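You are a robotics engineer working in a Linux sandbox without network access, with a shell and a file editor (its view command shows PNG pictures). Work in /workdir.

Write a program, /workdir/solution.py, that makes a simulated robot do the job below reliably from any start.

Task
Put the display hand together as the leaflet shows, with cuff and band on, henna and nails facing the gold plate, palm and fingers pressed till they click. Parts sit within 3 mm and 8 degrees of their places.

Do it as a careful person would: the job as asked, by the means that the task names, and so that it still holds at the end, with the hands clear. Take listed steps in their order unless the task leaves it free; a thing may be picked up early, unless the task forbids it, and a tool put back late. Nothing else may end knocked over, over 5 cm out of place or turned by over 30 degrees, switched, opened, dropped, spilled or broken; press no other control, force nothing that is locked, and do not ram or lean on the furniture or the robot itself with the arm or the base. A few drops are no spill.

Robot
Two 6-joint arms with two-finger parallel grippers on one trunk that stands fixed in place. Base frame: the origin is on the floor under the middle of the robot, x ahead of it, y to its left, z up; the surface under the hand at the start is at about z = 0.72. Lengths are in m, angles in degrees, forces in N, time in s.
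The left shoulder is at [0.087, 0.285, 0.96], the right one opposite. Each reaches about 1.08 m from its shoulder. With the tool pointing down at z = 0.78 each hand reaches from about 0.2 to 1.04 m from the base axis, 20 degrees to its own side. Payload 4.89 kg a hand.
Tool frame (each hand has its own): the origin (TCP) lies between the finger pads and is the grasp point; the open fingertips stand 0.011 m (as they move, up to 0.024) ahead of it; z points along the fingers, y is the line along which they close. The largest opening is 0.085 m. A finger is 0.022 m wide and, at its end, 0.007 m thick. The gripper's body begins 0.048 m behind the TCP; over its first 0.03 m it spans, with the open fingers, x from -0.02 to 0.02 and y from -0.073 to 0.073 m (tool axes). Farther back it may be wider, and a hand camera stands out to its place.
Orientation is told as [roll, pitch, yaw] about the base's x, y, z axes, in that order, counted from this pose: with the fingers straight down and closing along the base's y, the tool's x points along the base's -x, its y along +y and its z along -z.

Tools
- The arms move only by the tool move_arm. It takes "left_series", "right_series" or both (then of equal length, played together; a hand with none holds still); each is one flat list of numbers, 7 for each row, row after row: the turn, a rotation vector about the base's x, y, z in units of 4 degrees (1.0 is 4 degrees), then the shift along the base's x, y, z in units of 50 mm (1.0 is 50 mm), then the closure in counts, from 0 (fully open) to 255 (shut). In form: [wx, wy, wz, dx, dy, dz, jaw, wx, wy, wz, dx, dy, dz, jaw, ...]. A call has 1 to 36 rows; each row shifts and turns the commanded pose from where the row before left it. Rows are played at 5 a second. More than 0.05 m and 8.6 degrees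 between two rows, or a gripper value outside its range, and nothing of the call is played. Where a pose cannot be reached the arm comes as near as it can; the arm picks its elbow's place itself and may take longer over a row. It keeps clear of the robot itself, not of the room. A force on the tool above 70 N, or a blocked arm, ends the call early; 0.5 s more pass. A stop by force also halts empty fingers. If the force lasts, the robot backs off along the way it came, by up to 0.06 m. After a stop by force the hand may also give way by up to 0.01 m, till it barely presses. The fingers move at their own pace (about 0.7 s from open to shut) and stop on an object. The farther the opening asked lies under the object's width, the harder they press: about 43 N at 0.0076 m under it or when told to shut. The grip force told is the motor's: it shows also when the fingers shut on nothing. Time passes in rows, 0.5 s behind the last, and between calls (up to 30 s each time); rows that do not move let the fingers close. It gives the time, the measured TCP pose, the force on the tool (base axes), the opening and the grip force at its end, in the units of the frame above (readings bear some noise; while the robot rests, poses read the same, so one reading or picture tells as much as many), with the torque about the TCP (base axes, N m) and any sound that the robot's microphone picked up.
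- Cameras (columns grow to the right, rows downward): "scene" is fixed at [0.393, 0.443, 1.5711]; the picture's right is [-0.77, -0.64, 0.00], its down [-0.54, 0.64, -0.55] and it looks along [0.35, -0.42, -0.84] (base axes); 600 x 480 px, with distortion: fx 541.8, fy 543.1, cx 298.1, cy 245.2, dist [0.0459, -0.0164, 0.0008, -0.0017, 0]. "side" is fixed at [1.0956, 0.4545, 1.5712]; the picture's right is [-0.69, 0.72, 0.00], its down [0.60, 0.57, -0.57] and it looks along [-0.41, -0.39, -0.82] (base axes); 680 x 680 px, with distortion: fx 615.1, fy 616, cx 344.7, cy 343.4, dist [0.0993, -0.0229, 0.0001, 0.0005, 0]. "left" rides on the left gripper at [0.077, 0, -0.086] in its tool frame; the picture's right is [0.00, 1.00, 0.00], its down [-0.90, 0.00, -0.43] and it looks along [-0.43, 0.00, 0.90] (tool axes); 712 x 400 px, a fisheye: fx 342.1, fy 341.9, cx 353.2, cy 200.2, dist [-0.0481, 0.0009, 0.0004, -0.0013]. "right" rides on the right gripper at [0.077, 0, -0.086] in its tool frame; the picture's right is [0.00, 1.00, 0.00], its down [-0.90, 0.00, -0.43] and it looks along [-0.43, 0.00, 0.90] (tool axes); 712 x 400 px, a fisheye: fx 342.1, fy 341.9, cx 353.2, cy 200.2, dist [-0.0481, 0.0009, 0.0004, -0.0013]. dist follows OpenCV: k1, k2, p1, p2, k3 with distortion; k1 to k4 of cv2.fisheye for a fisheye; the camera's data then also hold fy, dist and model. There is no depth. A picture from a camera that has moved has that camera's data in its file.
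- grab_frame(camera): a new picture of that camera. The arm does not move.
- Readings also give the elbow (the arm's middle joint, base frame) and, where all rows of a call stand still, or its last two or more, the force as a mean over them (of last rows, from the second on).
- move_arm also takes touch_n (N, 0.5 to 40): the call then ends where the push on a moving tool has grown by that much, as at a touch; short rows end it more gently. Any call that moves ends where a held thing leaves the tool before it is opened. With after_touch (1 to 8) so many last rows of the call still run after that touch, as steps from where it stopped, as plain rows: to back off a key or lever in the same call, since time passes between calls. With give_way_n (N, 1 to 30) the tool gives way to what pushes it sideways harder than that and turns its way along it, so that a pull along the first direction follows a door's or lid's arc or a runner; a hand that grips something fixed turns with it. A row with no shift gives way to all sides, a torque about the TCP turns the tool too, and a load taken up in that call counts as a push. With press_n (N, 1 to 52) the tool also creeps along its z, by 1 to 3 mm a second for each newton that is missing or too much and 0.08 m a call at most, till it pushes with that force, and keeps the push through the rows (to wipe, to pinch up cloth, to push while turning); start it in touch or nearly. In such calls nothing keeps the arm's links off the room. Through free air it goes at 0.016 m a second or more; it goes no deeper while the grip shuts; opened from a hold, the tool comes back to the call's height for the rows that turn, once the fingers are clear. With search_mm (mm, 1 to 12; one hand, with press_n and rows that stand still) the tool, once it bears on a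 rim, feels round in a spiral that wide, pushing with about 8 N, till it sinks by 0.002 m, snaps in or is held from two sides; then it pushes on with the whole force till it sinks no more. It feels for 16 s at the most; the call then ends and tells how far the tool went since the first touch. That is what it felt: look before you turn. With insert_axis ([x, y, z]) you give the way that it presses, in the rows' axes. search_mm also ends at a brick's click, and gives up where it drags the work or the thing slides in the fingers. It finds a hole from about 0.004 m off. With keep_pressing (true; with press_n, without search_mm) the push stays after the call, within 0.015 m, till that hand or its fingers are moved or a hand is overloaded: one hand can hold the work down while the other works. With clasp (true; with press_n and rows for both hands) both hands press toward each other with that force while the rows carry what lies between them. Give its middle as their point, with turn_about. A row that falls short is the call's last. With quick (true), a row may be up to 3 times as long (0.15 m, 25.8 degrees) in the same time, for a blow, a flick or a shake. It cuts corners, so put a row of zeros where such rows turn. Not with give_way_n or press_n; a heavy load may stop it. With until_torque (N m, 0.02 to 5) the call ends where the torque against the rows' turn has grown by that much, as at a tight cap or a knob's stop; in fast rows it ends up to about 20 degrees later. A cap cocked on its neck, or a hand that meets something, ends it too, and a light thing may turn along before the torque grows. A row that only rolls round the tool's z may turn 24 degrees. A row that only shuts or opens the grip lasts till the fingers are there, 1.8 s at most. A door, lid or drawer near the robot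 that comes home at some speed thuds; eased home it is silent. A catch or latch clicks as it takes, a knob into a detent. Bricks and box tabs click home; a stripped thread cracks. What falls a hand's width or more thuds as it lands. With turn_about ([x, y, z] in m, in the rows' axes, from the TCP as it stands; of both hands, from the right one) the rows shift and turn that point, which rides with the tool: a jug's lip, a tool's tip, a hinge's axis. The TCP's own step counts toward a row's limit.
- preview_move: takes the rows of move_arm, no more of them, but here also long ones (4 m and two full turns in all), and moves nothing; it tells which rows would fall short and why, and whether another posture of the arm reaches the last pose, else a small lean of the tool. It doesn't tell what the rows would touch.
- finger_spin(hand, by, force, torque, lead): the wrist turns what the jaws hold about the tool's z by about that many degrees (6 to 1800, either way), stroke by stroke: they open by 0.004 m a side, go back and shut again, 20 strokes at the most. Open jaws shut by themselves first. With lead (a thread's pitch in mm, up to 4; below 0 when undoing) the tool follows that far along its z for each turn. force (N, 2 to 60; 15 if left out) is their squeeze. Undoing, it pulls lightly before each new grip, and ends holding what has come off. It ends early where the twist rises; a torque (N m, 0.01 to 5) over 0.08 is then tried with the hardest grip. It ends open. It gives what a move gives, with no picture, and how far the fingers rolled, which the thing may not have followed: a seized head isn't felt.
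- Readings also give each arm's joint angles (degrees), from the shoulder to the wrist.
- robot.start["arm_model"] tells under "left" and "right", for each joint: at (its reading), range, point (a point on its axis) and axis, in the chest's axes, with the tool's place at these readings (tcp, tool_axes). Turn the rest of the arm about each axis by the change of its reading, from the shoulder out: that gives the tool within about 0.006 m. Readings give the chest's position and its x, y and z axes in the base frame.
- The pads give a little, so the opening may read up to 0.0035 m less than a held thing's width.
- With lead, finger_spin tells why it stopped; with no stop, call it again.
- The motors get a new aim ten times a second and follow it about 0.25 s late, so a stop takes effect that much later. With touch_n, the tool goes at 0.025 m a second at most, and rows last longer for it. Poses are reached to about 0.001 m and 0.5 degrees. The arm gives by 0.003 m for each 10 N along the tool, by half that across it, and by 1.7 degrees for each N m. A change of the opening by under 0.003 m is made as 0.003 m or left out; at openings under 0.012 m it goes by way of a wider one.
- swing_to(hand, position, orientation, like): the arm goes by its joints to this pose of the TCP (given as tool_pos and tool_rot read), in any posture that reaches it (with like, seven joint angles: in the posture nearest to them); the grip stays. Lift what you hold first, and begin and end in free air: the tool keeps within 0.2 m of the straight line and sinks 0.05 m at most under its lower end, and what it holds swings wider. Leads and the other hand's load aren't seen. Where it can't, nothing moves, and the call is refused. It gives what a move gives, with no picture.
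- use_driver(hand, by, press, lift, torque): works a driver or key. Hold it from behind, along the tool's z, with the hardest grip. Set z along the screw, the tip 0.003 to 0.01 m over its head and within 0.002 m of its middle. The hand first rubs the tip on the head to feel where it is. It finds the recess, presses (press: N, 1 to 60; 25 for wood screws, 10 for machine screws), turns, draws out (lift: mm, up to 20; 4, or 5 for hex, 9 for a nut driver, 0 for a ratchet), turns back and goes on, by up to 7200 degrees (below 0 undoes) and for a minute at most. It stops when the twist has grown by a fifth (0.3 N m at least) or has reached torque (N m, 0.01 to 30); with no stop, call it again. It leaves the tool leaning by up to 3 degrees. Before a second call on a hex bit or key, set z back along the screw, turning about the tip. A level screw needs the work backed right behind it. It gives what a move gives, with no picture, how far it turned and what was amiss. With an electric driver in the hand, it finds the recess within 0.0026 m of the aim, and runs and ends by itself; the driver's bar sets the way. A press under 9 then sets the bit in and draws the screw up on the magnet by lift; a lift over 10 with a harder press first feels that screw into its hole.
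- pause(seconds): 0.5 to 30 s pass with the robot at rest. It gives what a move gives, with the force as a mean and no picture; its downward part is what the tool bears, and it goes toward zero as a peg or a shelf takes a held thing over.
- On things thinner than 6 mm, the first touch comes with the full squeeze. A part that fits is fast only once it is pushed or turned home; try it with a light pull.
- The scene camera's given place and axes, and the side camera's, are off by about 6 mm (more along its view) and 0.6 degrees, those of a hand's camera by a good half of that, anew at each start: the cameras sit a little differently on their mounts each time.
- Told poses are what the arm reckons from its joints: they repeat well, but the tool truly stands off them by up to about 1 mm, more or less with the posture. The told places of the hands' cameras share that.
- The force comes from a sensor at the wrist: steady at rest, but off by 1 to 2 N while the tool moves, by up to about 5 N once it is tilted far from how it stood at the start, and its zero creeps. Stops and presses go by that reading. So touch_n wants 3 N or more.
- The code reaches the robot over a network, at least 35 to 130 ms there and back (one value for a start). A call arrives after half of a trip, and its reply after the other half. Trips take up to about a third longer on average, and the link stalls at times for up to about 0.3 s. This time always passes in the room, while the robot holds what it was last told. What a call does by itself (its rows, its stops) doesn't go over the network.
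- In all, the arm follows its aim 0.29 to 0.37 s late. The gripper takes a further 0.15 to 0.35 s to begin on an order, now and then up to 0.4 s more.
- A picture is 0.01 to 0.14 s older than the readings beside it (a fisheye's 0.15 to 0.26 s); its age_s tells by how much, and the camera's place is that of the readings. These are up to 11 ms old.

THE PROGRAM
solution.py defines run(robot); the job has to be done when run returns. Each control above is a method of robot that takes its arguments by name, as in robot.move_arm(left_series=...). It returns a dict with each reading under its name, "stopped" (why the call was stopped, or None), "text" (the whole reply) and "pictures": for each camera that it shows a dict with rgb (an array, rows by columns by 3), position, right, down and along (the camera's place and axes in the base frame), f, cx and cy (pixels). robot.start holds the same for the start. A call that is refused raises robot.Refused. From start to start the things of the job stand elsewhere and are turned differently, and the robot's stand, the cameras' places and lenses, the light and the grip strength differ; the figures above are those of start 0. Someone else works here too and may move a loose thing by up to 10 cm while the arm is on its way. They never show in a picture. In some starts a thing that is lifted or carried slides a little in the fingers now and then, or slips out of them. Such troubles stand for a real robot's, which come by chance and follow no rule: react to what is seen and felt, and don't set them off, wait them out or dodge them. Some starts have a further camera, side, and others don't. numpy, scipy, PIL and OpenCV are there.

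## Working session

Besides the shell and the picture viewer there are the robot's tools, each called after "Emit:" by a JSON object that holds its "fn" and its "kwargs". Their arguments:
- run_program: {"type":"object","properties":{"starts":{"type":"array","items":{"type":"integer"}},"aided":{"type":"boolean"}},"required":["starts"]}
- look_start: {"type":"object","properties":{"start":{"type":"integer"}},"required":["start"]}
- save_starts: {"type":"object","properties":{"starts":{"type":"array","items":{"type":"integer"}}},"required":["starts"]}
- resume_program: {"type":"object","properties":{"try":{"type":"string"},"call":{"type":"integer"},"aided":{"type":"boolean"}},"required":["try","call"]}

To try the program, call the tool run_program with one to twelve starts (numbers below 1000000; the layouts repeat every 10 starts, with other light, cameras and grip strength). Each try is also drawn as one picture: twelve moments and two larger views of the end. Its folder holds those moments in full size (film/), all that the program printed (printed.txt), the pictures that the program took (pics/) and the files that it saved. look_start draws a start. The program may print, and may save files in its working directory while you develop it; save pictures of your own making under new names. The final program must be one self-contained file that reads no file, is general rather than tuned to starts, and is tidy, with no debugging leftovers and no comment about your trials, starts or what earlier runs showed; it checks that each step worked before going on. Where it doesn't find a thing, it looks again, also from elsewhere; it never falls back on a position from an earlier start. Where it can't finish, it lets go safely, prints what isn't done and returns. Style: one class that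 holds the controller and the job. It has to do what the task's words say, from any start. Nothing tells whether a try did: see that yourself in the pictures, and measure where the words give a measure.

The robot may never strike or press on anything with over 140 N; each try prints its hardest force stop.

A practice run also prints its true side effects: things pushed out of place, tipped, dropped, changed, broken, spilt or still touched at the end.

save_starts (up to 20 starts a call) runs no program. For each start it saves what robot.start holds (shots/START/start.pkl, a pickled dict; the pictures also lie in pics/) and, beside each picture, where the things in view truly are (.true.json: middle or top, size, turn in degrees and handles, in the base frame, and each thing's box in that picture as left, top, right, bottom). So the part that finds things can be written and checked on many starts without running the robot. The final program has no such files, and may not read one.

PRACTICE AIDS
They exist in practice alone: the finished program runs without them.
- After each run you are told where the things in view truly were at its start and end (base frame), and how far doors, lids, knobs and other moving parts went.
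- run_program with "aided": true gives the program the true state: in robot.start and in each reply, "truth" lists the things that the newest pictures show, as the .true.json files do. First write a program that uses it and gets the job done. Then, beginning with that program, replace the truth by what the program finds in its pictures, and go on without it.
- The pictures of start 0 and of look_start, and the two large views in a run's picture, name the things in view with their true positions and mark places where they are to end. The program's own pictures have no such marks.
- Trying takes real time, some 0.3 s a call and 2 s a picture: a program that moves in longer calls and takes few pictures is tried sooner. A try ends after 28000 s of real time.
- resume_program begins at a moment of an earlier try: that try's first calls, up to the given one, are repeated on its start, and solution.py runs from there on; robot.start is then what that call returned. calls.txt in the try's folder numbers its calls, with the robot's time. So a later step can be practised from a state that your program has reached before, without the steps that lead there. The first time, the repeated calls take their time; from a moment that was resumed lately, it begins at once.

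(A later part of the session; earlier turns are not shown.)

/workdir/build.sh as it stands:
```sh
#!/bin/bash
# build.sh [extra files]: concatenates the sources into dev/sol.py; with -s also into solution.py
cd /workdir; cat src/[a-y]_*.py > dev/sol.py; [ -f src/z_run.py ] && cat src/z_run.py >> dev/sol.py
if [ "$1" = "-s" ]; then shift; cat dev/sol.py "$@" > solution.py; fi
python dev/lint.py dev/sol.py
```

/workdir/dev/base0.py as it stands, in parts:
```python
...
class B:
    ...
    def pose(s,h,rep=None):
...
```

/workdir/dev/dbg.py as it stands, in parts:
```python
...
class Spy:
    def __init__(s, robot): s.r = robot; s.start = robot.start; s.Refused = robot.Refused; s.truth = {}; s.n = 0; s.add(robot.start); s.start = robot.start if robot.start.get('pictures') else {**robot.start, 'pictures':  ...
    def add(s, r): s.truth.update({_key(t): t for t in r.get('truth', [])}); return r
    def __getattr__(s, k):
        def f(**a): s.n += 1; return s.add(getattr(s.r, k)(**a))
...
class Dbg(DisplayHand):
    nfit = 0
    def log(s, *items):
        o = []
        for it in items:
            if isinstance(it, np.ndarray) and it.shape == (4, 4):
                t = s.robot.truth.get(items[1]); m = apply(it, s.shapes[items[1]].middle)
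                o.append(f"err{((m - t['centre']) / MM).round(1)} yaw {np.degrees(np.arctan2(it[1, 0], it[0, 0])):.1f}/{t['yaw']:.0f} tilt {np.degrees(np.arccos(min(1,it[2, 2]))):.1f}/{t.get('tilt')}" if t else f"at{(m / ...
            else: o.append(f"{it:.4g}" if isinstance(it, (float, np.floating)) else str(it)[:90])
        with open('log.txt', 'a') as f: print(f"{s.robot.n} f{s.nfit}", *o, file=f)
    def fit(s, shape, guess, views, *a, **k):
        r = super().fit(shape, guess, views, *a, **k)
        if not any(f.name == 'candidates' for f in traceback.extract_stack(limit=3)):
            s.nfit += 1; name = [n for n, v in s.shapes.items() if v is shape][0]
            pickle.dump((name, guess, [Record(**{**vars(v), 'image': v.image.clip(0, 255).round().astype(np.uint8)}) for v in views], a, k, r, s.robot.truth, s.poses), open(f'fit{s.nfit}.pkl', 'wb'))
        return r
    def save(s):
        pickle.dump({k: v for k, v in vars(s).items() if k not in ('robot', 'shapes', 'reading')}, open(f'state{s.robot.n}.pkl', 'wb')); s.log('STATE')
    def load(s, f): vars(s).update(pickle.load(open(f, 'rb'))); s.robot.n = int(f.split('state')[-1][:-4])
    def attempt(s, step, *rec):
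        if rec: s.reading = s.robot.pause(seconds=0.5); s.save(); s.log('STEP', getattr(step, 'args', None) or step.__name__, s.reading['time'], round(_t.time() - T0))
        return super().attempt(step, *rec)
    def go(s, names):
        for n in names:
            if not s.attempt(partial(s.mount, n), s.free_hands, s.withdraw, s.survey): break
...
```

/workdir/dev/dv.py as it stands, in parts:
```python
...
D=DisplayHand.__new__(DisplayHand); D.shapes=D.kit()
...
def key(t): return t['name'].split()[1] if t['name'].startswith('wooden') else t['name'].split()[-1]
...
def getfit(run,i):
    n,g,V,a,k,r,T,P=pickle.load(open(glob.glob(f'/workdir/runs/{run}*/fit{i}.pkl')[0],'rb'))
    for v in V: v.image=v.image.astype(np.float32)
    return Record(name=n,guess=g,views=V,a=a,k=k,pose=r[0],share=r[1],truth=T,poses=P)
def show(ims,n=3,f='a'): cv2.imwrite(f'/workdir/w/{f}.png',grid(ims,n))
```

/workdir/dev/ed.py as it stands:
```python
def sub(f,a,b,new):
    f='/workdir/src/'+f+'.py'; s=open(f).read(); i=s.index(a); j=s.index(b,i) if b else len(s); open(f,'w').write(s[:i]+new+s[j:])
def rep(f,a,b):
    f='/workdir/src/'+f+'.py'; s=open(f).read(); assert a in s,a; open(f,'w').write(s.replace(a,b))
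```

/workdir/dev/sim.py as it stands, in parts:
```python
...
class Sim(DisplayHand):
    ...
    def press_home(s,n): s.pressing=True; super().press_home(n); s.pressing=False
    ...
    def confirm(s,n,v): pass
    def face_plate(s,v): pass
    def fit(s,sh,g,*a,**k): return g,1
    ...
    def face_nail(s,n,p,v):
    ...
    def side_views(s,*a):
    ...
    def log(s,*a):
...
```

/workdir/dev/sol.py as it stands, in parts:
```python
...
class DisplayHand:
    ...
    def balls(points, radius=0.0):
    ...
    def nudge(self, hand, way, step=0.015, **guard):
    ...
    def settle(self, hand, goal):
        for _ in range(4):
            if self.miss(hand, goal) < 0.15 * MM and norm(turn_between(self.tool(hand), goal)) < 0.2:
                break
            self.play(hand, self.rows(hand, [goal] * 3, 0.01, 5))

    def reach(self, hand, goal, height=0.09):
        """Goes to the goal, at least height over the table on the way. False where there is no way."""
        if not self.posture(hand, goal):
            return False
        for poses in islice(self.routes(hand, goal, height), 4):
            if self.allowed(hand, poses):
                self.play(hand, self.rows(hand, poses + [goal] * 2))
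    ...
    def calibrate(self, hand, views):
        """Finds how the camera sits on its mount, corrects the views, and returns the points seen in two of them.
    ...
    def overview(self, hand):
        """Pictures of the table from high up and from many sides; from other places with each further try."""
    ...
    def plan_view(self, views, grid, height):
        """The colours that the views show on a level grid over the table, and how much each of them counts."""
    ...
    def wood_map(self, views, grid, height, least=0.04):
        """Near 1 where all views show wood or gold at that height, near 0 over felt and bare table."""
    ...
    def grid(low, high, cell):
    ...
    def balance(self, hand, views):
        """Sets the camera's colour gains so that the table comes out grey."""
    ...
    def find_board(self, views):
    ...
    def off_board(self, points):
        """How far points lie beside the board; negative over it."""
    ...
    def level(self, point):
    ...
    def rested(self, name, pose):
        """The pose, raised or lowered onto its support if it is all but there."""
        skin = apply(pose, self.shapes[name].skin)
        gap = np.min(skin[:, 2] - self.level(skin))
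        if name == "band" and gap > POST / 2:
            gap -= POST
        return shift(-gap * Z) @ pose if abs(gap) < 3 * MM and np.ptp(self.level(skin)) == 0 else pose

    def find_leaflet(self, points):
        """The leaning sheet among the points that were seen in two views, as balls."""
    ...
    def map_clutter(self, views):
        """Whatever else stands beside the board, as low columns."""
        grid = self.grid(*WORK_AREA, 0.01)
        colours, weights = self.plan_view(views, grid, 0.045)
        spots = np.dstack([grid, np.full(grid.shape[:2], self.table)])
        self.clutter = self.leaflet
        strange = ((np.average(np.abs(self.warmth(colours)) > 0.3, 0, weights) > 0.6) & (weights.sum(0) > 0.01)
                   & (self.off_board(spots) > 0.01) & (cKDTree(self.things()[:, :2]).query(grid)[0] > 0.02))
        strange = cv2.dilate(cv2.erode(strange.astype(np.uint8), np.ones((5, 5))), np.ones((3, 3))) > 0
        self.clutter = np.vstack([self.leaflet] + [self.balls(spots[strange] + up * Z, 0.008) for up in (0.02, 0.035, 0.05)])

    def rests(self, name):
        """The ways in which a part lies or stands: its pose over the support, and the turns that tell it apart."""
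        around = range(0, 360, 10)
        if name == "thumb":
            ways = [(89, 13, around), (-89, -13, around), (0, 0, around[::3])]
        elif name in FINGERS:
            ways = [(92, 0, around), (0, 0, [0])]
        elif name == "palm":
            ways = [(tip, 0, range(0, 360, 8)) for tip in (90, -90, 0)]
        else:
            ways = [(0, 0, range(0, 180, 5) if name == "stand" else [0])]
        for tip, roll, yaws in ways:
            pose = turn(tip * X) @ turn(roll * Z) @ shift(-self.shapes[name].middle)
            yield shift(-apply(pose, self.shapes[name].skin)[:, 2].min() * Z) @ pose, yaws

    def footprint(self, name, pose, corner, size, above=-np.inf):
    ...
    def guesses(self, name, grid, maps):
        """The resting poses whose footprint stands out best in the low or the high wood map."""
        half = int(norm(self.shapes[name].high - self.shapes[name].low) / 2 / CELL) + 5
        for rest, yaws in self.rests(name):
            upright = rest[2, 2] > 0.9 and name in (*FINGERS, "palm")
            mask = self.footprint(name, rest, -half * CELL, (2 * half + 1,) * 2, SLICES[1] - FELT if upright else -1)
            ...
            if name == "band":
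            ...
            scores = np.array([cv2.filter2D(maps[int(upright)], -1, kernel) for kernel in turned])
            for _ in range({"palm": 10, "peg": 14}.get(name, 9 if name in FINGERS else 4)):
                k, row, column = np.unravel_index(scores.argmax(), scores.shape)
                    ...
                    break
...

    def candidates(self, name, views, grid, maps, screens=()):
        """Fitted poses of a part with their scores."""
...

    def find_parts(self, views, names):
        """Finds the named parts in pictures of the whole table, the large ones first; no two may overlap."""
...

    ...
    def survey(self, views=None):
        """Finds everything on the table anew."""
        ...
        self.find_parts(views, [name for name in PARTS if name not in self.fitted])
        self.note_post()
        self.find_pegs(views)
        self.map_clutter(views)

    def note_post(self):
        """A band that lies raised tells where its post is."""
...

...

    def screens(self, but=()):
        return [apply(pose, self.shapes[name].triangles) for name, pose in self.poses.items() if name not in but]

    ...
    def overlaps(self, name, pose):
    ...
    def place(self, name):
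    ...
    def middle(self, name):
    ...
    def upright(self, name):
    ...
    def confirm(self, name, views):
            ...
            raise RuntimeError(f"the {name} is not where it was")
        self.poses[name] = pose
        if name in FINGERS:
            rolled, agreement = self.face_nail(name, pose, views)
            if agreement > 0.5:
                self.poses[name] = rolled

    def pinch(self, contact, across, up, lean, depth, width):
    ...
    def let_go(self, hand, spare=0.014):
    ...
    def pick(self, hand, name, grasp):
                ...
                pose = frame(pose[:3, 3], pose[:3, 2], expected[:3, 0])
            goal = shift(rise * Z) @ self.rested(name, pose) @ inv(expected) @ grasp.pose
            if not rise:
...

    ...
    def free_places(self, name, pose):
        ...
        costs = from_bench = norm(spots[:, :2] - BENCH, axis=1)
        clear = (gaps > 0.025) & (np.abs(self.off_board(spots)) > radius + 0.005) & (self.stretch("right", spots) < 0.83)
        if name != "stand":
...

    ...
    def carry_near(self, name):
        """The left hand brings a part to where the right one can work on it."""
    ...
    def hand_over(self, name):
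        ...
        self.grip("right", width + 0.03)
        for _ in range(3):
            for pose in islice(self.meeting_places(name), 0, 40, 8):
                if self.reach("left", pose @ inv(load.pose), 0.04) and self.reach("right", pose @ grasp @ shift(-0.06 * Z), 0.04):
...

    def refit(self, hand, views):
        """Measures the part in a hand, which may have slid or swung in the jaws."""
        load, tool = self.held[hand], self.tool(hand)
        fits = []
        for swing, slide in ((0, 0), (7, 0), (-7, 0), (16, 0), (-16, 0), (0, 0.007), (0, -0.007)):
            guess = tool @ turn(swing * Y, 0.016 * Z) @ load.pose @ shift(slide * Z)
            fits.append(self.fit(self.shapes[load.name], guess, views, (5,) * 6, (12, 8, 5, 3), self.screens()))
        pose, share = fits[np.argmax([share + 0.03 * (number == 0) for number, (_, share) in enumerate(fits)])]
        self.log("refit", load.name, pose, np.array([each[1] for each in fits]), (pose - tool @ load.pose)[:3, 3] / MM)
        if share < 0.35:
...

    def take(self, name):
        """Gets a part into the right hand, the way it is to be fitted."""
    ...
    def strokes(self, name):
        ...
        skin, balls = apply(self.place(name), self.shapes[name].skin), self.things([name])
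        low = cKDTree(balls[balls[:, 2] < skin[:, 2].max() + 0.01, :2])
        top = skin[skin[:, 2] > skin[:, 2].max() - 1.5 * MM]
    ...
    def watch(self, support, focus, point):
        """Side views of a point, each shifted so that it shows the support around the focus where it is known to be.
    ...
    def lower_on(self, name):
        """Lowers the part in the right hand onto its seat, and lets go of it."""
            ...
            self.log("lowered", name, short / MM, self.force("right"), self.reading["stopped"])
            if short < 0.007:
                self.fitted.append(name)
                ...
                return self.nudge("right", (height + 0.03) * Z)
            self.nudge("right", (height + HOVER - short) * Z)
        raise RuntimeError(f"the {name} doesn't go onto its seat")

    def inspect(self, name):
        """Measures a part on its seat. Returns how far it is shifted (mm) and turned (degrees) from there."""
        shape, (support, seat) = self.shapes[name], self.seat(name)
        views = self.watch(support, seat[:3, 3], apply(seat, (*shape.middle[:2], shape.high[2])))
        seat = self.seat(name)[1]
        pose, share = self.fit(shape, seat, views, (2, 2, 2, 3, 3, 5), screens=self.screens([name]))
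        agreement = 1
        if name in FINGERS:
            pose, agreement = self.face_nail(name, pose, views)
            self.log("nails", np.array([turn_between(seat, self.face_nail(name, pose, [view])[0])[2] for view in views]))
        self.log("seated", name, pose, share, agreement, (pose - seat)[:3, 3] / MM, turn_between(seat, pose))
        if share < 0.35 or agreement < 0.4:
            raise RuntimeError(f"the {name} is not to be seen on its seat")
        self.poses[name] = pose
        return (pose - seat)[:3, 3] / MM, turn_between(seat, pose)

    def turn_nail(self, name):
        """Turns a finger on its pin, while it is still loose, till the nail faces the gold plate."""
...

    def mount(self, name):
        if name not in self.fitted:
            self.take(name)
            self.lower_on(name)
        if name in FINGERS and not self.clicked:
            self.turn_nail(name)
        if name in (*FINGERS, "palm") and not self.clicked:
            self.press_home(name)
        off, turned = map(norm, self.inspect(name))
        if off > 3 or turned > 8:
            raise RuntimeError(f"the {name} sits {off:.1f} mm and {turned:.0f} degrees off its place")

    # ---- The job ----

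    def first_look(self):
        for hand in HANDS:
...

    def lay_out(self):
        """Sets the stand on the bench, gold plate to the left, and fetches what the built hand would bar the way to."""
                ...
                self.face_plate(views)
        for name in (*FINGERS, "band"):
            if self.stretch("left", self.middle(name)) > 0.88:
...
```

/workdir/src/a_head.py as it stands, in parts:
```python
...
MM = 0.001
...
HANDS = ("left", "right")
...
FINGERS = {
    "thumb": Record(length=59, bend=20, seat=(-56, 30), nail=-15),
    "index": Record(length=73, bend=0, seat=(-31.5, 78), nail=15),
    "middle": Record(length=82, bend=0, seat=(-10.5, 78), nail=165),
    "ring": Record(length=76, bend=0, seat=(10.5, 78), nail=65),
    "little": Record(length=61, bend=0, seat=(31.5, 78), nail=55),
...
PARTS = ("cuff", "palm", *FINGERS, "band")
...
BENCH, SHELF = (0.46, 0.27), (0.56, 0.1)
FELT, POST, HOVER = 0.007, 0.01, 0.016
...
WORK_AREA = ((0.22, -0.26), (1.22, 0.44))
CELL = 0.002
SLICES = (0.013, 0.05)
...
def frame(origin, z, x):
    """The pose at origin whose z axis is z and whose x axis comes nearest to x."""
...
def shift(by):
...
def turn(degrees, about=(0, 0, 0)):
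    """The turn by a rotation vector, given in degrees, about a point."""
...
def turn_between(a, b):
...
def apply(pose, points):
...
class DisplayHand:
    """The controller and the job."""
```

View /workdir/w/a.png

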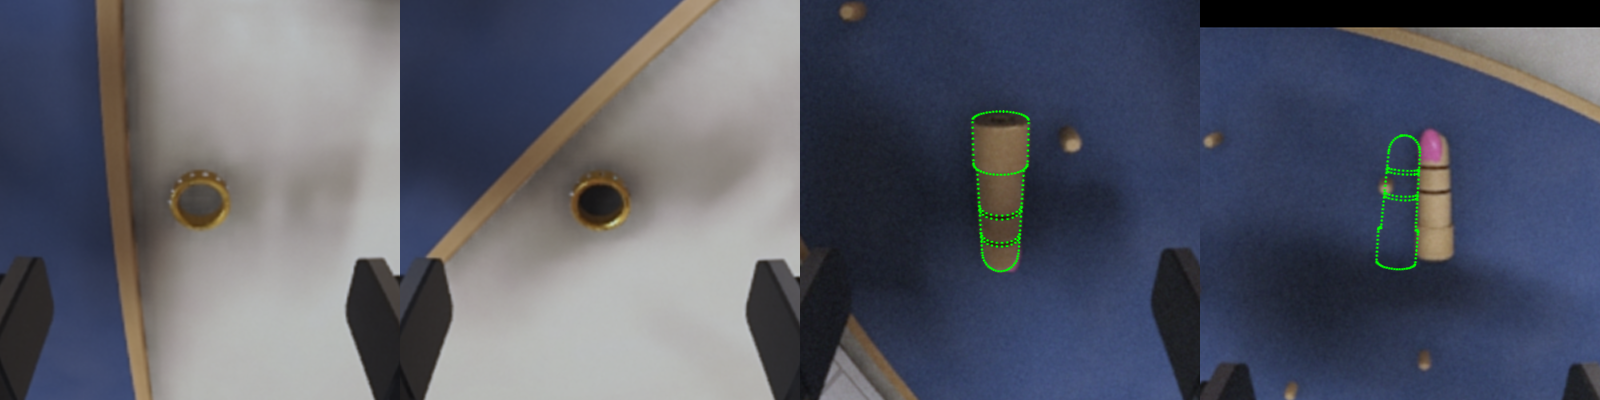

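```bash
cd /workdir/dev && cat t6.py sim.py sims.sh
```

```text
from dv import *
def setup(s):
    S=pickle.load(open(f'/workdir/runs/016_start{s}/survey.pkl','rb'))
    d=DisplayHand(Record(start=pickle.load(open(f'/workdir/shots/{s}/start.pkl','rb')))); d.reading=S['reading']; P=[]
    for h in HANDS:
        for v in S[h]: v.image=v.image.astype(np.float32)
        P.append(d.calibrate(h,S[h])); d.balance(h,S[h])
    return d,S,np.vstack(P),{key(t):t for t in S['truth'].values()}
if __name__=='__main__':
  ims=[]
  for s in map(int,sys.argv[1:]):
    t0=time.time(); d,S,P,T=setup(s); t1=time.time()
    V=S['left']; d.dbg=True; d.leaflet=d.find_leaflet(P); d.find_board(V); d.find_parts(V,['stand','palm','cuff','band',*FINGERS]); d.find_pegs(V); d.map_clutter(V); d.face_plate(V)
    M,q=d.face_nail('middle',d.poses['middle'],V); yw=lambda T:np.degrees(np.arctan2(T[1,0],T[0,0])).round()
    print('\n',s,len(d.poses),max(norm(apply(p,d.shapes[n].middle)-T[n]['centre'])/MM for n,p in d.poses.items()).round(1),'yaw',yw(d.poses['stand'])-T['stand']['yaw'],yw(M),round(q,2),'leaf',(d.leaflet[:,:3].min(0)-T['leaflet']['centre']+np.array(T['leaflet']['size'])/2)//MM,(d.leaflet[:,:3].max(0)-T['leaflet']['centre']-np.array(T['leaflet']['size'])/2)//MM,sorted((p[:2,3]*1000).round().astype(int).tolist() for p in d.pegs))
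    g=d.grid(*WORK_AREA,CELL); im=np.dstack([d.wood_map(S['left'],g,h) for h in (.05,.013,.013)]); im=(im*255).astype(np.uint8).copy()
    for b in d.clutter[::3]: cv2.circle(im,tuple(((b[:2]-WORK_AREA[0])/CELL).astype(int).tolist()),0,(0,0,255))
    ims.append(im[::-1]); d.robot=None; pickle.dump((d,S,T),open(f'/tmp/sv{s}.pkl','wb'))
  cv2.imwrite('/workdir/w/a.png',grid(ims[:9],3))
"""Kinematic dry run of the planner on the surveyed layouts."""
from dv import *
from plan import plan
class Sim(DisplayHand):
    def init(s,verbose):
        s.robot=Record(Refused=KeyError); s.verbose=verbose; s.fitted=[]; s.board.home=s.board.pose; s.T={h:frame((.6,y,1.08),-Z,-X) for h,y in zip(HANDS,(.4,-.2))}; s.W=dict.fromkeys(HANDS,WIDE); s.reading={'stopped':None}; s.out=[]; s.note_post(); s.sync(); s.nrows=0; s.closure=dict.fromkeys(HANDS,0.)
    def sync(s):
        for h in HANDS:
            p=s.posture(h,s.T[h])
            if p: s.reading[h+'_joint angles']=[0,p.wrist[0],0,0,0,*p.wrist[1:]]
            else: s.out.append('!nopost-'+h)
    def tool(s,h): return s.T[h].copy()
    def width(s,h): return s.W[h]
    def force(s,h): return np.zeros(3)
    def call(s,*a,**k): pass
    def play(s,h,rows,**g):
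        for r in rows: s.T[h]=shift(np.array(r[3:6])*.05)@turn(np.array(r[:3])*4,s.T[h][:3,3])@s.T[h]
        s.nrows+=len(rows); s.sync(); return True
    def allowed(s,h,p): return True
    def grip(s,h,o): s.W[h]=min(o,WIDE); s.clicked|=bool(o==0 and s.pressing)
    pressing=False
    def press_home(s,n): s.pressing=True; super().press_home(n); s.pressing=False
    def take_hold(s,h,n,pose,w): s.W[h]=w; s.held[h]=Record(name=n,pose=inv(s.T[h])@pose,width=w)
    def look(s,h): return Record(pose=s.T[h]@s.mounts[h],screens=np.zeros((0,3,3)))
    def confirm(s,n,v): pass
    def face_plate(s,v): pass
    def fit(s,sh,g,*a,**k): return g,1
    rolled=()
    def face_nail(s,n,p,v):
        if n not in s.rolled and n not in ('thumb','middle'): s.rolled=(*s.rolled,n); p=p@turn(s.chance.uniform(-180,180)*Z)
        return p,1
    def survey(s,v=None): pass
    def first_look(s): pass
    def side_views(s,*a):
        V=super().side_views(*a); ang=np.degrees(np.arccos(unit(V[0].pose[:2,2])@unit(V[1].pose[:2,2])))
        if ang<48: s.out.append(f'!angle{ang:.0f}')
        return V
    def set_down(s,h,g): n=s.held[h].name; super().set_down(h,g); s.poses[n]=g; s.out.append(f'@{g[0,3]:.2f},{g[1,3]:.2f}')
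    def strokes(s,n): s.cur=n; return super().strokes(n)
    def drag(s,pose,way): s.out.append(f'drag-{s.cur}{(way[:2]/MM).round()}lean{np.degrees(np.arccos(-pose[2,2])):.0f}'); super().drag(pose,way); s.poses[s.cur]=shift(way)@s.poses[s.cur]
    def pull_board(s):
        super().pull_board(); M=shift(-(0.042 - norm((s.board.pose - s.board.home)[:3, 3]))*heading(-27)); s.out.append('PULL')
        for n in s.poses:
            if s.off_board(s.middle(n))<0: s.poses[n]=M@s.poses[n]
        s.pegs=[M@p for p in s.pegs]; s.board.pose=M@s.board.pose
    def pick(s,h,n,g): s.out.append(f'{h[0]}:{n}({np.degrees(np.arccos(-g.pose[2,2].clip(-1,1))):.0f},{g.gap/MM:.0f})'); super().pick(h,n,g)
    def log(s,*a):
        if a[0]=='TROUBLE': s.out.append('!!'+str(a[1])); s.verbose and __import__('traceback').print_exc(limit=-4)
import sol; sol.TRIES=2; sol.print=lambda *a:0
def why(d,h,pose,w,but):
    out={}
    for n in [*d.poses,'clutter','pegs']:
        if n in but: continue
        b=d.clutter if n=='clutter' else d.balls(np.vstack([apply(p,d.shapes['peg'].skin) for p in d.pegs])) if n=='pegs' else d.balls(apply(d.poses[n],d.shapes[n].skin))
        g=d.room(h,pose,w,b)
        if g<.004: out[n]=(round(g/MM,1),round(d.box_gap(pose,d.gripper_boxes(w),b)/MM,1))
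    return {k:tuple(map(float,v)) for k,v in out.items()}
if __name__=='__main__':
  for k in map(int,sys.argv[1:]):
    d,S,T=pickle.load(open(f'/tmp/sv{k%10}.pkl','rb')); d.__class__=Sim; d.shapes=D.shapes; d.init(len(sys.argv)==2); d.chance=np.random.default_rng(k); t0=time.time()
    if k>=10:
        for n in ('stand',*PARTS):
            if n in ('band','middle') or d.chance.random()<.5: continue
            for _ in range(30):
                P=shift(d.chance.uniform(.03,.1)*heading(d.chance.uniform(0,360)))@turn(d.chance.uniform(-40,40)*Z,d.middle(n))@d.poses[n]; sk=apply(P,d.shapes[n].skin)
                if cKDTree(d.things([n])[:,:2]).query(sk[:,:2])[0].min()>.005 and np.ptp(d.level(sk))==0 and sk[:,0].max()<1.14:
                    P=shift(sk.mean(0)*[1,1,0]+d.level(sk[0])*Z)@d.levelled(n,P); d.poses[n]=P; break
    im=plan(d); d.run(); print(k,len(d.fitted),f'{time.time()-t0:.0f}s',d.nrows,' '.join(d.out),flush=True); show([im,plan(d)],2,'c')
#!/bin/bash
cd /workdir; ./build.sh; cd dev; echo "$@" | tr ' ' '\n' | OMP_NUM_THREADS=1 OPENBLAS_NUM_THREADS=1 xargs -P2 -n2 python sim.py 2>&1 | sort -n
```

```bash
cd /workdir/dev && cat > t6.py <<'E'
from dv import *
def setup(s):
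    S=pickle.load(open(f'/workdir/runs/016_start{s}/survey.pkl','rb'))
    d=DisplayHand(Record(start=pickle.load(open(f'/workdir/shots/{s}/start.pkl','rb')))); d.reading=S['reading']; P=[]
    for h in HANDS:
        for v in S[h]: v.image=v.image.astype(np.float32)
        P.append(d.calibrate(h,S[h])); d.balance(h,S[h])
    return d,S,np.vstack(P),{key(t):t for t in S['truth'].values()}
if __name__=='__main__':
  for s in map(int,sys.argv[1:]):
    d,S,P,T=setup(s); t1=time.time()
    V=S['left']; d.leaflet=d.find_leaflet(P); d.survey(V); yw=lambda T:np.degrees(np.arctan2(T[1,0],T[0,0])).round()
    print(s,len(d.poses),'%.1fs'%(time.time()-t1),max(norm(apply(p,d.shapes[n].middle)-T[n]['centre'])/MM for n,p in d.poses.items() if n in T).round(1),'yaw',yw(d.poses['stand'])-T['stand']['yaw'],'board',(d.board.pose[:2,3]-T['board']['centre'][:2])/MM,d.board.half/MM,sorted((p[:2,3]*1000).round().astype(int).tolist() for p in d.pegs),flush=True)
    d.robot=None; pickle.dump((d,S,T),open(f'/tmp/sv{s}.pkl','wb'))
E
cat > t6.sh <<'E'
#!/bin/bash
cd /workdir; ./build.sh; cd dev; seq 0 9 | OMP_NUM_THREADS=1 OPENBLAS_NUM_THREADS=1 xargs -P2 -n5 python t6.py 2>&1 | sort -n
E
chmod +x t6.sh; ./t6.sh | tail -10; cat > b2.py <<'E'
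from dv import *
ims=[]
for s in (6,2):
    d,S,T=pickle.load(open(f'/tmp/sv{s}.pkl','rb'))
    g=d.grid((.42,-.15),(1.16,.19),.0005); c,w=d.plan_view(S['left'],g,.013); ims.append(np.average(c,0,np.repeat(w[...,None],3,-1))[::-1,:,::-1].clip(0,255).astype(np.uint8))
cv2.imwrite('/workdir/w/a.png',np.vstack(ims))
E
python b2.py
```

```text
    print(s,len(d.poses),'%.1fs'%(time.time()-t1),max(norm(apply(p,d.shapes[n].middle)-T[n]['centre'])/MM for n,p in d.poses.items() if n in T).round(1),'yaw',yw(d.poses['stand'])-T['stand']['yaw'],'board',(d.board.pose[:2,3]-T['board']['centre'][:2])/MM,d.board.half/MM,sorted((p[:2,3]*1000).round().astype(int).tolist() for p in d.pegs),flush=True)
  File "/workdir/dev/t6.py", line 13, in <module>
  File "/workdir/dev/t6.py", line 13, in <module>
0 10 14.1s 1.8 yaw 0.0 board [-0.74 -0.2 ] [351.87 147.37] [[519, 8], [521, 98], [589, -43], [660, 6], [1018, -30], [1040, -30]]
KeyError: 'board'
KeyError: 'board'
Traceback (most recent call last):
Traceback (most recent call last):
5 10 12.9s 1.9 yaw 0.0 board [-0. -0.] [350. 144.] [[521, 0], [521, 90], [591, -50], [661, 0], [1020, -30], [1042, -30]]
6 10 14.2s 1.9 yaw 0.0 board [-0. -0.] [350. 144.] [[519, 0], [519, 90], [589, -50], [660, 0], [1018, -30], [1040, -29]]
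```

View /workdir/w/a.png

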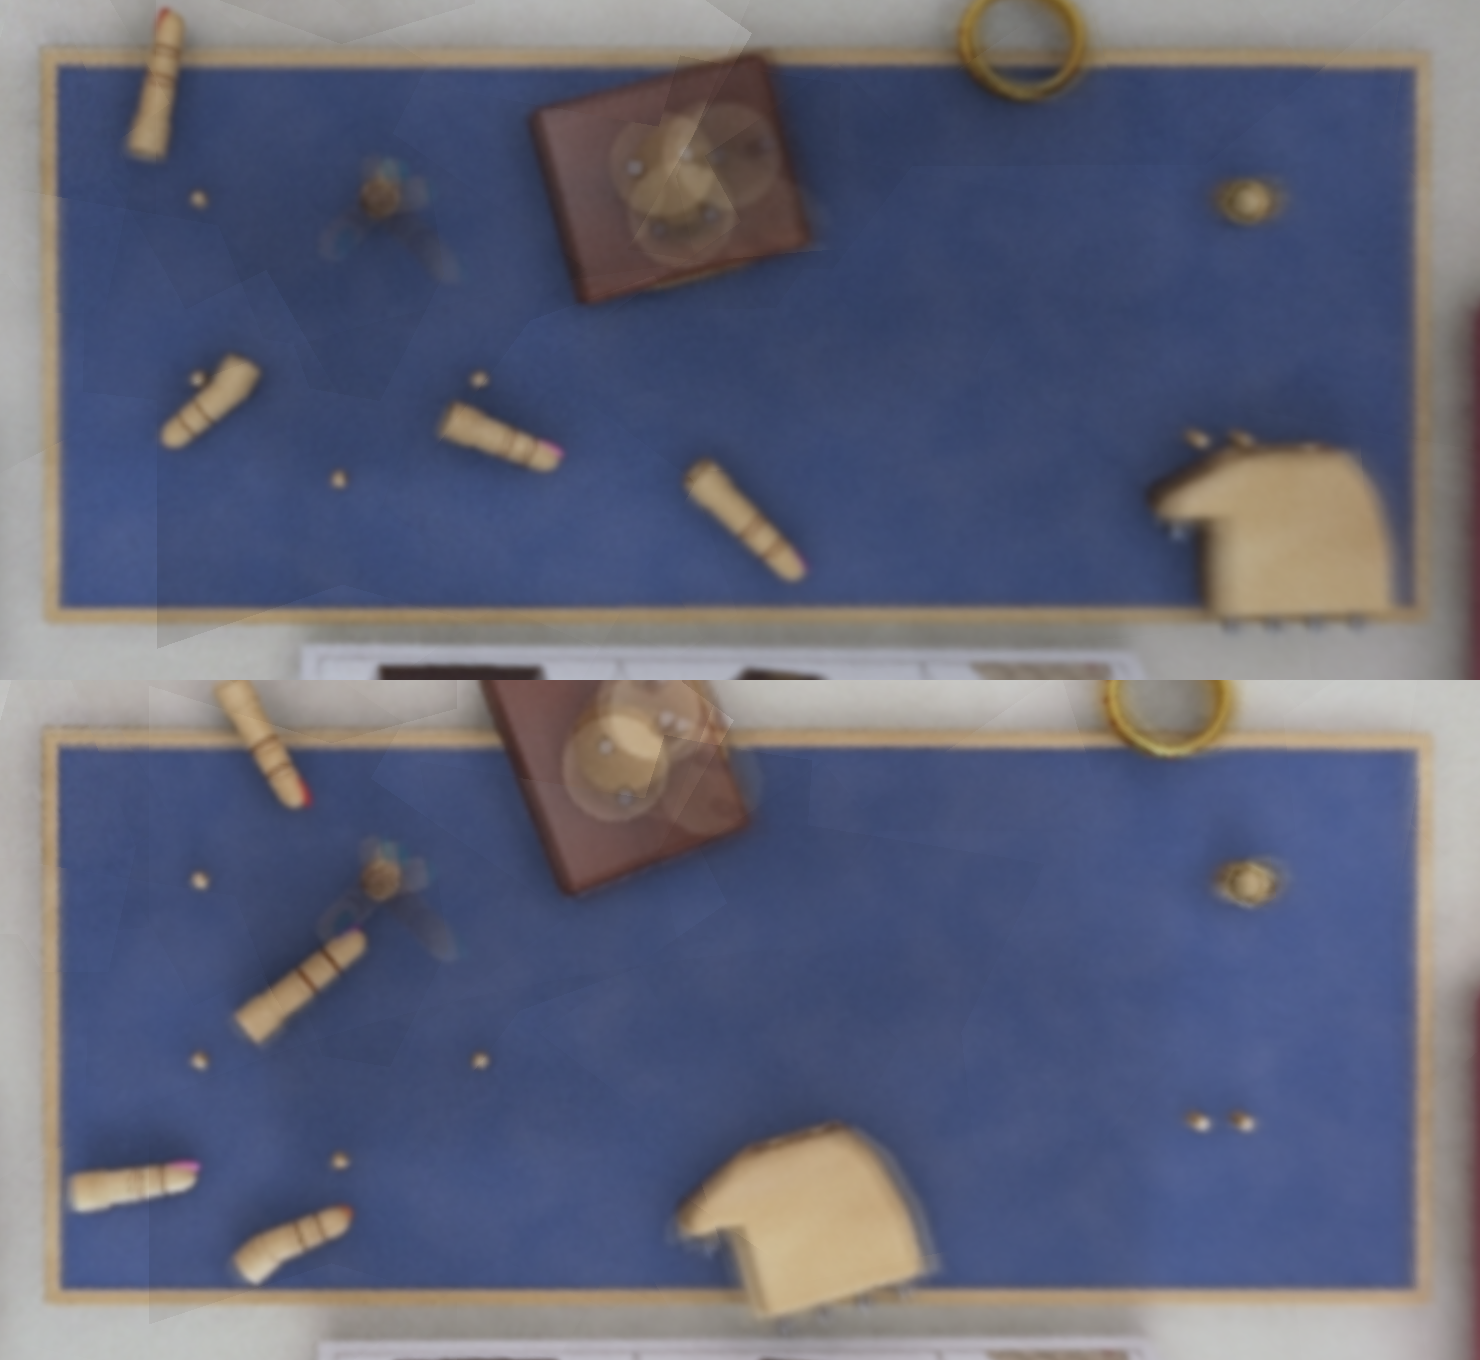

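```bash
cd /workdir/dev && sed -i "s/,'board',(d.board.pose\[:2,3\]-T\['board'\]\['centre'\]\[:2\])\/MM,d.board.half\/MM,sorted.*,flush/,len(d.pegs),flush/" t6.py && cat > b3.py <<'E'
from dv import *
def restore(run,n):
    d=DisplayHand.__new__(DisplayHand); d.shapes=D.shapes; vars(d).update(pickle.load(open(f'/workdir/runs/{run}/state{n}.pkl','rb'))); return d
if __name__=='__main__':
  d=restore('021_start2',361); ims=[]
  for i in (39,40):
    f=getfit('021_start2',i); V=f.views
    g=d.grid(*WORK_AREA,CELL); free = cKDTree(d.leaflet[d.leaflet[:, 2] > d.table + 0.015, :2]).query(g)[0] > 0.006
    maps=[d.wood_map(V,g,h)*free for h in SLICES]
    print([(round(float(c),2),(p[:3,3]/MM).round()) for c,p in d.guesses('band',g,maps)][::2]); print([(round(e.share,2),(e.pose[:3,3]/MM).round()) for e in d.candidates('band',V,g,maps)])
    ims.append(cv2.resize((maps[0][::-1]*255).astype(np.uint8),None,fx=1.6,fy=1.6))
  cv2.imwrite('/workdir/w/a.png',np.hstack(ims))
E
python b3.py
```

```text
[(0.52, array([410., 230., 720.])), (0.5, array([ 454., -112.,  727.])), (0.48, array([554.,  20., 727.])), (0.48, array([462.,  52., 727.]))]
[(np.float64(0.27), array([410., 229., 720.])), (np.float64(0.27), array([410., 230., 730.])), (np.float64(0.28), array([ 452., -114.,  724.])), (np.float64(0.27), array([ 457., -109.,  733.])), (np.float64(0.34), array([550.,  21., 730.])), (np.float64(0.34), array([551.,  21., 735.])), (np.float64(0.73), array([461.,  51., 728.])), (np.float64(0.72), array([461.,  52., 729.]))]
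[(0.53, array([512., 312., 720.])), (0.5, array([450., 154., 727.])), (0.48, array([550.,  24., 727.])), (0.48, array([410., 230., 720.]))]
[(np.float64(0.34), array([513., 312., 720.])), (np.float64(0.33), array([511., 311., 730.])), (np.float64(0.24), array([450., 156., 726.])), (np.float64(0.19), array([451., 156., 734.])), (np.float64(0.32), array([551.,  21., 729.])), (np.float64(0.33), array([550.,  21., 734.])), (np.float64(0.25), array([408., 231., 722.])), (np.float64(0.26), array([410., 230., 731.]))]
```

View /workdir/w/a.png

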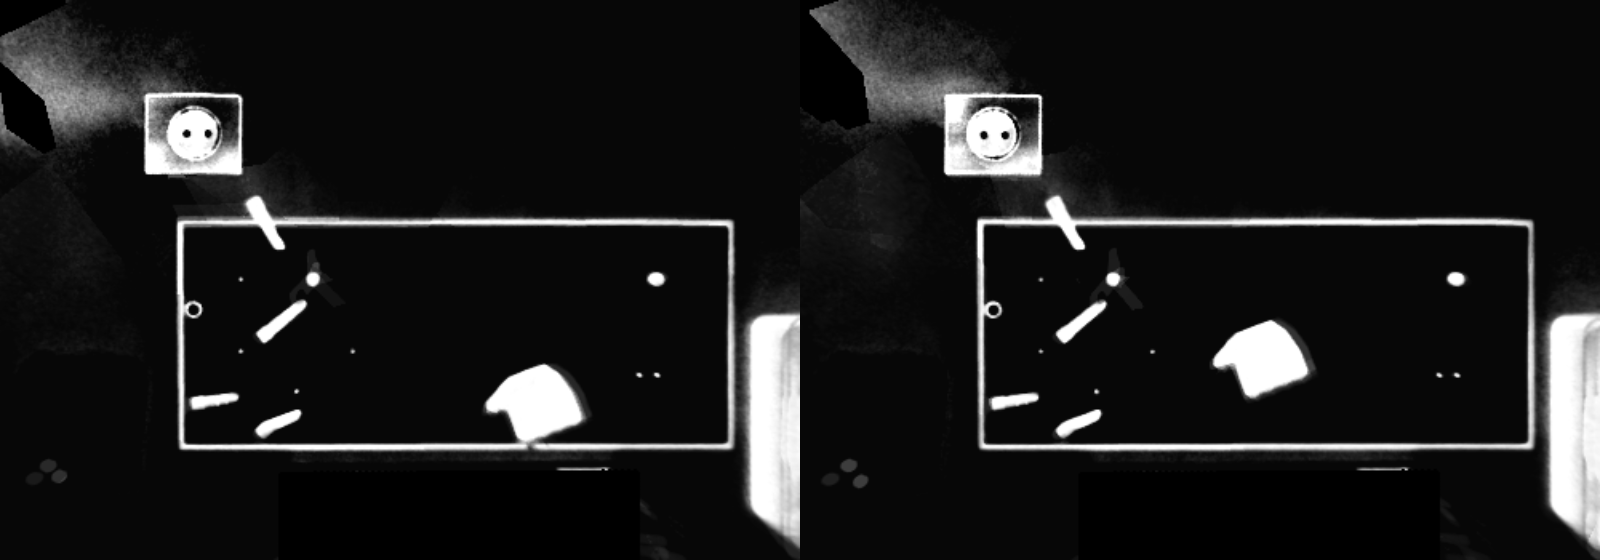

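```bash
cd /workdir/dev && python - <<'E'
from ed import *
rep('h_find','''range({"palm": 10, "peg": 14}.get(name, 9 if name in FINGERS else 4))''','''range({"stand": 4, "cuff": 4, "peg": 14}.get(name, 9))''')
sub('h_find','    def find_parts(','    def note_post(','''    def unexplained(self, wood):
        """A wood map without the parts that have been found."""
        for name in self.poses.keys() - {"post"}:
            wood = wood * (cv2.dilate(self.footprint(name, self.poses[name], WORK_AREA[0], wood.shape), None) == 0)
        return wood

    def find_parts(self, views, names):
        """Finds the named parts in pictures of the whole table, the large ones first; no two may overlap."""
        grid = self.grid(*WORK_AREA, CELL)
        free = cKDTree(self.leaflet[self.leaflet[:, 2] > self.table + 0.015, :2]).query(grid)[0] > 0.006
        maps = [self.wood_map(views, grid, height) * free for height in SLICES]
        for group in (["stand"], ["palm"], ["cuff"], list(FINGERS), ["band"]):
            maps = [self.unexplained(wood) for wood in maps]
            found = [each for name in group if name in names for each in self.candidates(name, views, grid, maps)]
            for each in sorted(found, key=lambda each: -each.score):
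                if each.name not in self.poses and each.share > 0.4 and not self.overlaps(each.name, each.pose):
                    self.poses[each.name] = self.rested(each.name, each.pose)
                    self.log("found", each.name, each.pose, each.share, each.score)

    def find_stand(self, views, before):
        """Finds the stand, first where it was. The parts on it have gone along."""
        if "stand" in before:
            screens = [apply(before[name], self.shapes[name].triangles) for name in self.fitted]
            pose, share = self.fit(self.shapes["stand"], before["stand"], views, (4, 4, 0.01, 0.01, 0.01, 4), screens=screens)
            self.log("stand", "stand", pose, share)
            if share > 0.45:
                self.poses["stand"] = pose
        if "stand" not in self.poses:
            self.find_parts(views, ["stand"])
            if not self.fitted:
                self.face_plate(views)
            elif self.place("stand")[:3, 0] @ before["stand"][:3, 0] < 0:
                self.poses["stand"] = self.poses["stand"] @ turn(180 * Z)
        for name in self.fitted:
            self.poses[name] = self.poses["stand"] @ inv(before["stand"]) @ before[name]

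    def survey(self, views=None):
        """Finds everything on the table anew."""
        views = views or self.overview("left")
        self.find_board(views)
        before, self.poses = self.poses, {name: self.poses[name] for name in self.poses.keys() & {"post"}}
        try:
            self.find_stand(views, before)
        except RuntimeError:
            self.poses = before
            raise
        self.find_parts(views, [name for name in PARTS if name not in self.fitted])
        self.find_pegs(views)
        for name in self.poses.keys() - self.fitted:
            self.note_holder(name)
        self.map_clutter(views)

''')
sub('h_find','    def note_post(','    def screens(','''    def note_holder(self, name):
        """A band that lies raised over the board tells where its post is, and a finger that stands there, its peg."""
        pose = self.poses[name]
        if self.off_board(pose[:3, 3]) < 0 and self.upright(name):
            if name in FINGERS:
                self.pegs.append(pose)
            elif name == "band" and pose[2, 3] > self.table + FELT + POST / 2:
                self.poses["post"] = shift(pose[:3, 3])

    def find_pegs(self, views):
        grid = self.grid(*WORK_AREA, CELL)
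        wood = self.unexplained(self.wood_map(views, grid, SLICES[0], -0.25))
        wood[self.off_board(np.dstack([grid, wood])) > -0.015] = 0
        found = self.candidates("peg", views, grid, [wood], self.screens())
        self.pegs = [each.pose for each in found if each.score > 0.7 and not self.overlaps("peg", each.pose)]

''')
rep('h_find','''        self.clutter = np.vstack([self.leaflet] + [self.balls(spots[strange] + up * Z, 0.008) for up in (0.02, 0.035, 0.05)])
''','''        columns = self.balls([spots[strange] + up * Z for up in (0.02, 0.035, 0.05)], 0.008)
        corners = np.array([(1, 1, 1), (-1, 1, 1), (-1, -1, 1), (1, -1, 1)]) * [*self.board.half + MM, FELT - 2.5 * MM]
        rim = self.balls(apply(self.board.pose, np.linspace(corners, np.roll(corners, 1, 0), 120)))
        self.clutter = np.vstack([self.leaflet, columns, rim])
''')
rep('h_find','"""Whatever else stands beside the board, as low columns."""','"""The leaflet, the board\'s rim and, as low columns, whatever else stands beside the board."""')
rep('h_find','''        """The pose, raised or lowered onto its support if it is all but there."""
''','''        """The pose, set upright and raised or lowered onto its support where it is all but so."""
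        if pose[2, 2] > 0.997 and np.ptp(self.level(apply(pose, self.shapes[name].skin))) == 0:
            pose = frame(apply(pose, self.shapes[name].middle), Z, pose[:3, 0]) @ shift(-self.shapes[name].middle)
''')
rep('i_handle','''        self.poses[name] = pose
        if name in FINGERS:
            rolled, agreement = self.face_nail(name, pose, views)
            if agreement > 0.5:
                self.poses[name] = rolled
''','''        if name in FINGERS:
            rolled, agreement = self.face_nail(name, pose, views)
            pose = rolled if agreement > 0.5 and shape.round else pose
        self.poses[name] = self.rested(name, pose)
''')
rep('i_handle','shift(rise * Z) @ self.rested(name, pose) @ inv(expected)','shift(rise * Z) @ pose @ inv(expected)')
rep('i_handle','        self.note_post()\n','        self.note_holder(name)\n')
rep('i_handle','(gaps > 0.025) & (np.abs(self.off_board(spots)) > radius + 0.005) & (self','(gaps > 0.025) & (self')
rep('i_handle','low = cKDTree(balls[balls[:, 2] < skin[:, 2].max() + 0.01, :2])','low = cKDTree(balls[(balls[:, 2] > self.level(skin).max()) & (balls[:, 2] < skin[:, 2].max() + 0.01), :2])')
sub('i_handle','    def refit(','        pose, share = fits','''    def refit(self, hand, views):
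        """Measures the part in a hand, which may have slid or swung in the jaws. The pads hide how the band tilts."""
        load, tool = self.held[hand], self.tool(hand)
        swings, leeway = ((), 0.01) if load.name == "band" else ((7, -7, 16, -16), 5)
        guesses = [tool @ load.pose @ shift(slide * Z) for slide in (0, 0.007, -0.007)]
        guesses += [tool @ turn(swing * Y, 0.016 * Z) @ load.pose for swing in swings]
        fits = [self.fit(self.shapes[load.name], guess, views, np.repeat([5, leeway], 3), (12, 8, 5, 3), self.screens())
                for guess in guesses]
''')
sub('k_job','            if short < 0.007:','            self.nudge("right", (height + HOVER - short)','''            if short < (0.04 if name == "band" else 0.007):
                self.poses[name] = self.let_go("right", 0.01)
                return self.nudge("right", (height + 0.03 - short) * Z)
''')
sub('k_job','    def inspect(','    def turn_nail(','''    def inspect(self, name):
        """Measures a part on its seat. Returns how far it is shifted (mm) and turned (degrees) from there."""
        shape, (support, seat) = self.shapes[name], self.seat(name)
        self.poses[name] = seat
        views = self.watch(support, seat[:3, 3], apply(seat, (*shape.middle[:2], shape.high[2])))
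        seat = self.seat(name)[1]
        pose, share = self.fit(shape, seat, views, (2, 2, 2, 0.01, 0.01, 8), screens=self.screens([name]))
        agreement = 1
        if name in FINGERS:
            pose, agreement = self.face_nail(name, pose, views)
        self.log("seated", name, pose, share, agreement, (pose - seat)[:3, 3] / MM, turn_between(seat, pose))
        if share < 0.35 or agreement < 0.25:
            raise RuntimeError(f"the {name} is not to be seen on its seat")
        self.poses[name] = frame(pose[:3, 3], Z, pose[:3, 0])
        return (pose - seat)[:3, 3] / MM, turn_between(seat, pose)

''')
sub('k_job','    def mount(','    # ---- The job','''    def mount(self, name):
        """Fits a part and checks it. One that isn't on the table may be on its seat from an earlier try."""
        if name in self.poses and not self.clicked:
            self.take(name)
            self.lower_on(name)
        if name in (*FINGERS, "palm") and not self.clicked:
            (self.turn_nail if name in FINGERS else self.inspect)(name)
            self.press_home(name)
        off, turned = map(norm, self.inspect(name))
        if off > 3 or turned > 8:
            raise RuntimeError(f"the {name} sits {off:.1f} mm and {turned:.0f} degrees off its place")
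        self.fitted.append(name)
        self.clicked = False

''')
sub('k_job','        for _ in range(3):\n            if norm(self.middle("stand")','        for name in (*FINGERS, "band"):','''        for _ in range(4):
            if not self.on_bench():
                self.carry_near("stand")
            views = self.side_views(self.middle("stand") + 0.04 * Z, 0.2)
            self.confirm("stand", views)
            self.face_plate(views)
            if self.on_bench():
                break
        else:
            raise RuntimeError("the stand doesn't come onto the bench")
''')
rep('k_job','    def lay_out(self):','''    def on_bench(self):
        return norm(self.middle("stand")[:2] - BENCH) < 0.05 and self.poses["stand"][1, 1] < -0.99

    def lay_out(self):''')
E
sed -i 's/s.note_post(); //' sim.py; sed -i 's/for a in (\*recovery/for a in (*recovery/' sim.py; ./t6.sh | tail -10;  ./sims.sh 0 1 2 3 4 5 6 7 8 9 | tail -10
```

```text
0 10 14.5s 1.8 yaw 0.0 8
1 10 14.9s 1.8 yaw 0.0 7
2 10 15.7s 1.6 yaw 0.0 7
3 10 15.0s 1.6 yaw 0.0 6
4 10 14.1s 1.3 yaw 0.0 7
5 10 13.3s 1.9 yaw 0.0 7
6 10 14.7s 1.9 yaw 0.0 7
7 10 14.0s 2.5 yaw 0.0 7
8 10 14.7s 2.6 yaw 0.0 7
9 10 14.9s 2.2 yaw 0.0 7
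0 8 12s 3273 l:index(29,1) @0.34,0.07 l:stand(0,45) @0.46,0.29 l:band(38,10) @0.58,0.03 l:cuff(10,25) @0.70,0.09 r:cuff(0,33) l:palm(9,22) l:thumb(1,8) l:index(2,50) r:middle(0,43) l:ring(4,4) @0.71,0.05 l:ring(2,40) l:little(2,40) r:band(0,34)
1 8 10s 2946 l:stand(0,40) @0.46,0.27 l:band(38,21) @0.58,0.03 l:cuff(20,11) @0.72,0.07 r:cuff(0,45) l:palm(2,22) l:thumb(2,20) l:index(2,15) r:middle(0,43) l:ring(13,5) l:little(2,15) r:band(0,38)
2 8 11s 3016 l:stand(0,41) @0.46,0.27 l:band(38,37) @0.70,0.09 l:cuff(21,16) @0.34,0.11 r:cuff(0,50) l:palm(0,15) l:thumb(1,8) l:index(11,3) r:middle(0,43) l:ring(3,22) l:little(2,14) r:band(0,44)
3 8 14s 3171 l:stand(0,40) @0.46,0.27 l:band(38,40) @0.70,0.09 l:cuff(0,9) @0.34,0.11 r:cuff(0,50) drag-palm[-104.   60.]lean35 l:palm(1,15) l:thumb(1,32) l:index(1,13) r:middle(0,43) l:ring(2,5) l:little(0,4) @0.60,0.01 l:little(2,36) r:band(0,44)
4 8 16s 3143 l:stand(0,47) @0.46,0.27 l:band(46,32) @0.56,0.05 l:cuff(10,28) @0.72,0.07 r:cuff(0,36) drag-palm[-92.  77.]lean35 l:palm(0,44) l:thumb(1,12) l:index(10,5) r:middle(0,43) l:ring(3,50) l:little(1,5) r:band(0,19)
5 8 16s 3346 l:index(8,5) @0.34,0.15 l:stand(0,40) @0.46,0.27 l:band(38,43) @0.58,0.03 l:cuff(10,50) @0.72,0.07 r:cuff(0,48) PULL drag-palm[-120.    0.]lean50 drag-palm[-104.   60.]lean35 l:palm(1,50) l:thumb(13,3) l:index(2,50) r:middle(0,43) l:ring(3,11) l:little(2,15) r:band(0,39)
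6 8 17s 3470 l:index(2,13) @0.34,0.07 l:stand(0,49) @0.46,0.27 l:ring(3,49) @0.72,0.03 l:band(46,16) @0.58,0.05 l:cuff(11,28) @0.78,-0.03 r:cuff(0,10) drag-palm[-49.  -9.]lean50 drag-palm[-118.   21.]lean43 l:palm(9,24) l:thumb(10,4) l:index(2,50) r:middle(0,43) l:ring(2,38) l:little(1,8) @0.73,0.04 l:little(2,41) r:band(0,32)
7 8 14s 3183 l:stand(10,50) @0.46,0.27 l:band(38,43) @0.70,0.07 l:cuff(9,15) @0.34,0.09 r:cuff(0,39) drag-palm[-41. 113.]lean35 l:palm(2,50) l:thumb(0,27) l:index(1,9) @0.35,0.14 l:index(2,41) r:middle(0,43) l:ring(2,26) l:little(2,25) r:band(0,50)
8 8 11s 3168 l:index(1,4) @0.37,0.09 l:stand(0,43) @0.46,0.27 l:band(38,27) @0.70,0.09 l:cuff(0,7) @0.76,0.01 r:cuff(0,40) l:palm(11,50) l:thumb(1,9) l:index(2,43) r:middle(0,43) l:ring(3,24) l:little(2,6) r:band(0,44)
9 8 15s 3118 l:stand(0,50) @0.46,0.27 l:band(38,43) @0.58,0.03 l:cuff(10,26) @0.34,0.09 r:cuff(0,39) drag-palm[-118.  -21.]lean50 drag-palm[-60. 104.]lean35 l:palm(0,50) l:thumb(2,34) l:index(1,7) r:middle(0,43) l:ring(13,5) l:little(2,50) r:band(0,39)
```

```bash
cd /workdir/dev && python - <<'E'
s=open('dbg.py').read()
i=s.index("        if not any(f.name == 'candidates'"); j=s.index("        return r\n    def save")
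s=s[:i]+'''        if not any(f.name == 'candidates' for f in traceback.extract_stack(limit=3)):
            name = [n for n, v in s.shapes.items() if v is shape][0]; key = (name, [id(v) for v in views], s.robot.n)
            if key != Dbg.last:
                s.nfit += 1; Dbg.last = key
                for v in views:
                    if getattr(v, 'file', None) is None or name == 'pads':
                        v.file = f'view{s.nfit}_{id(v) % 100000}.png'; cv2.imwrite(v.file, v.image.clip(0, 255).round().astype(np.uint8))
                pickle.dump((name, guess, [Record(**{**vars(v), 'image': None}) for v in views], a[:2], {}, r, s.robot.truth, s.poses), open(f'fit{s.nfit}.pkl', 'wb'))
'''+s[j:]
s=s.replace("    nfit = 0\n","    nfit = 0; last = None\n")
open('dbg.py','w').write(s)
s=open('dv.py').read()
s=s.replace("    for v in V: v.image=v.image.astype(np.float32)\n","    for v in V: v.image=(cv2.imread(glob.glob(f'/workdir/runs/{run}*/{v.file}')[0]) if v.image is None else v.image).astype(np.float32)\n")
open('dv.py','w').write(s)
E
cd .. && ./build.sh -s dev/dbg.py | tail -2
```

```text
(no output)
```

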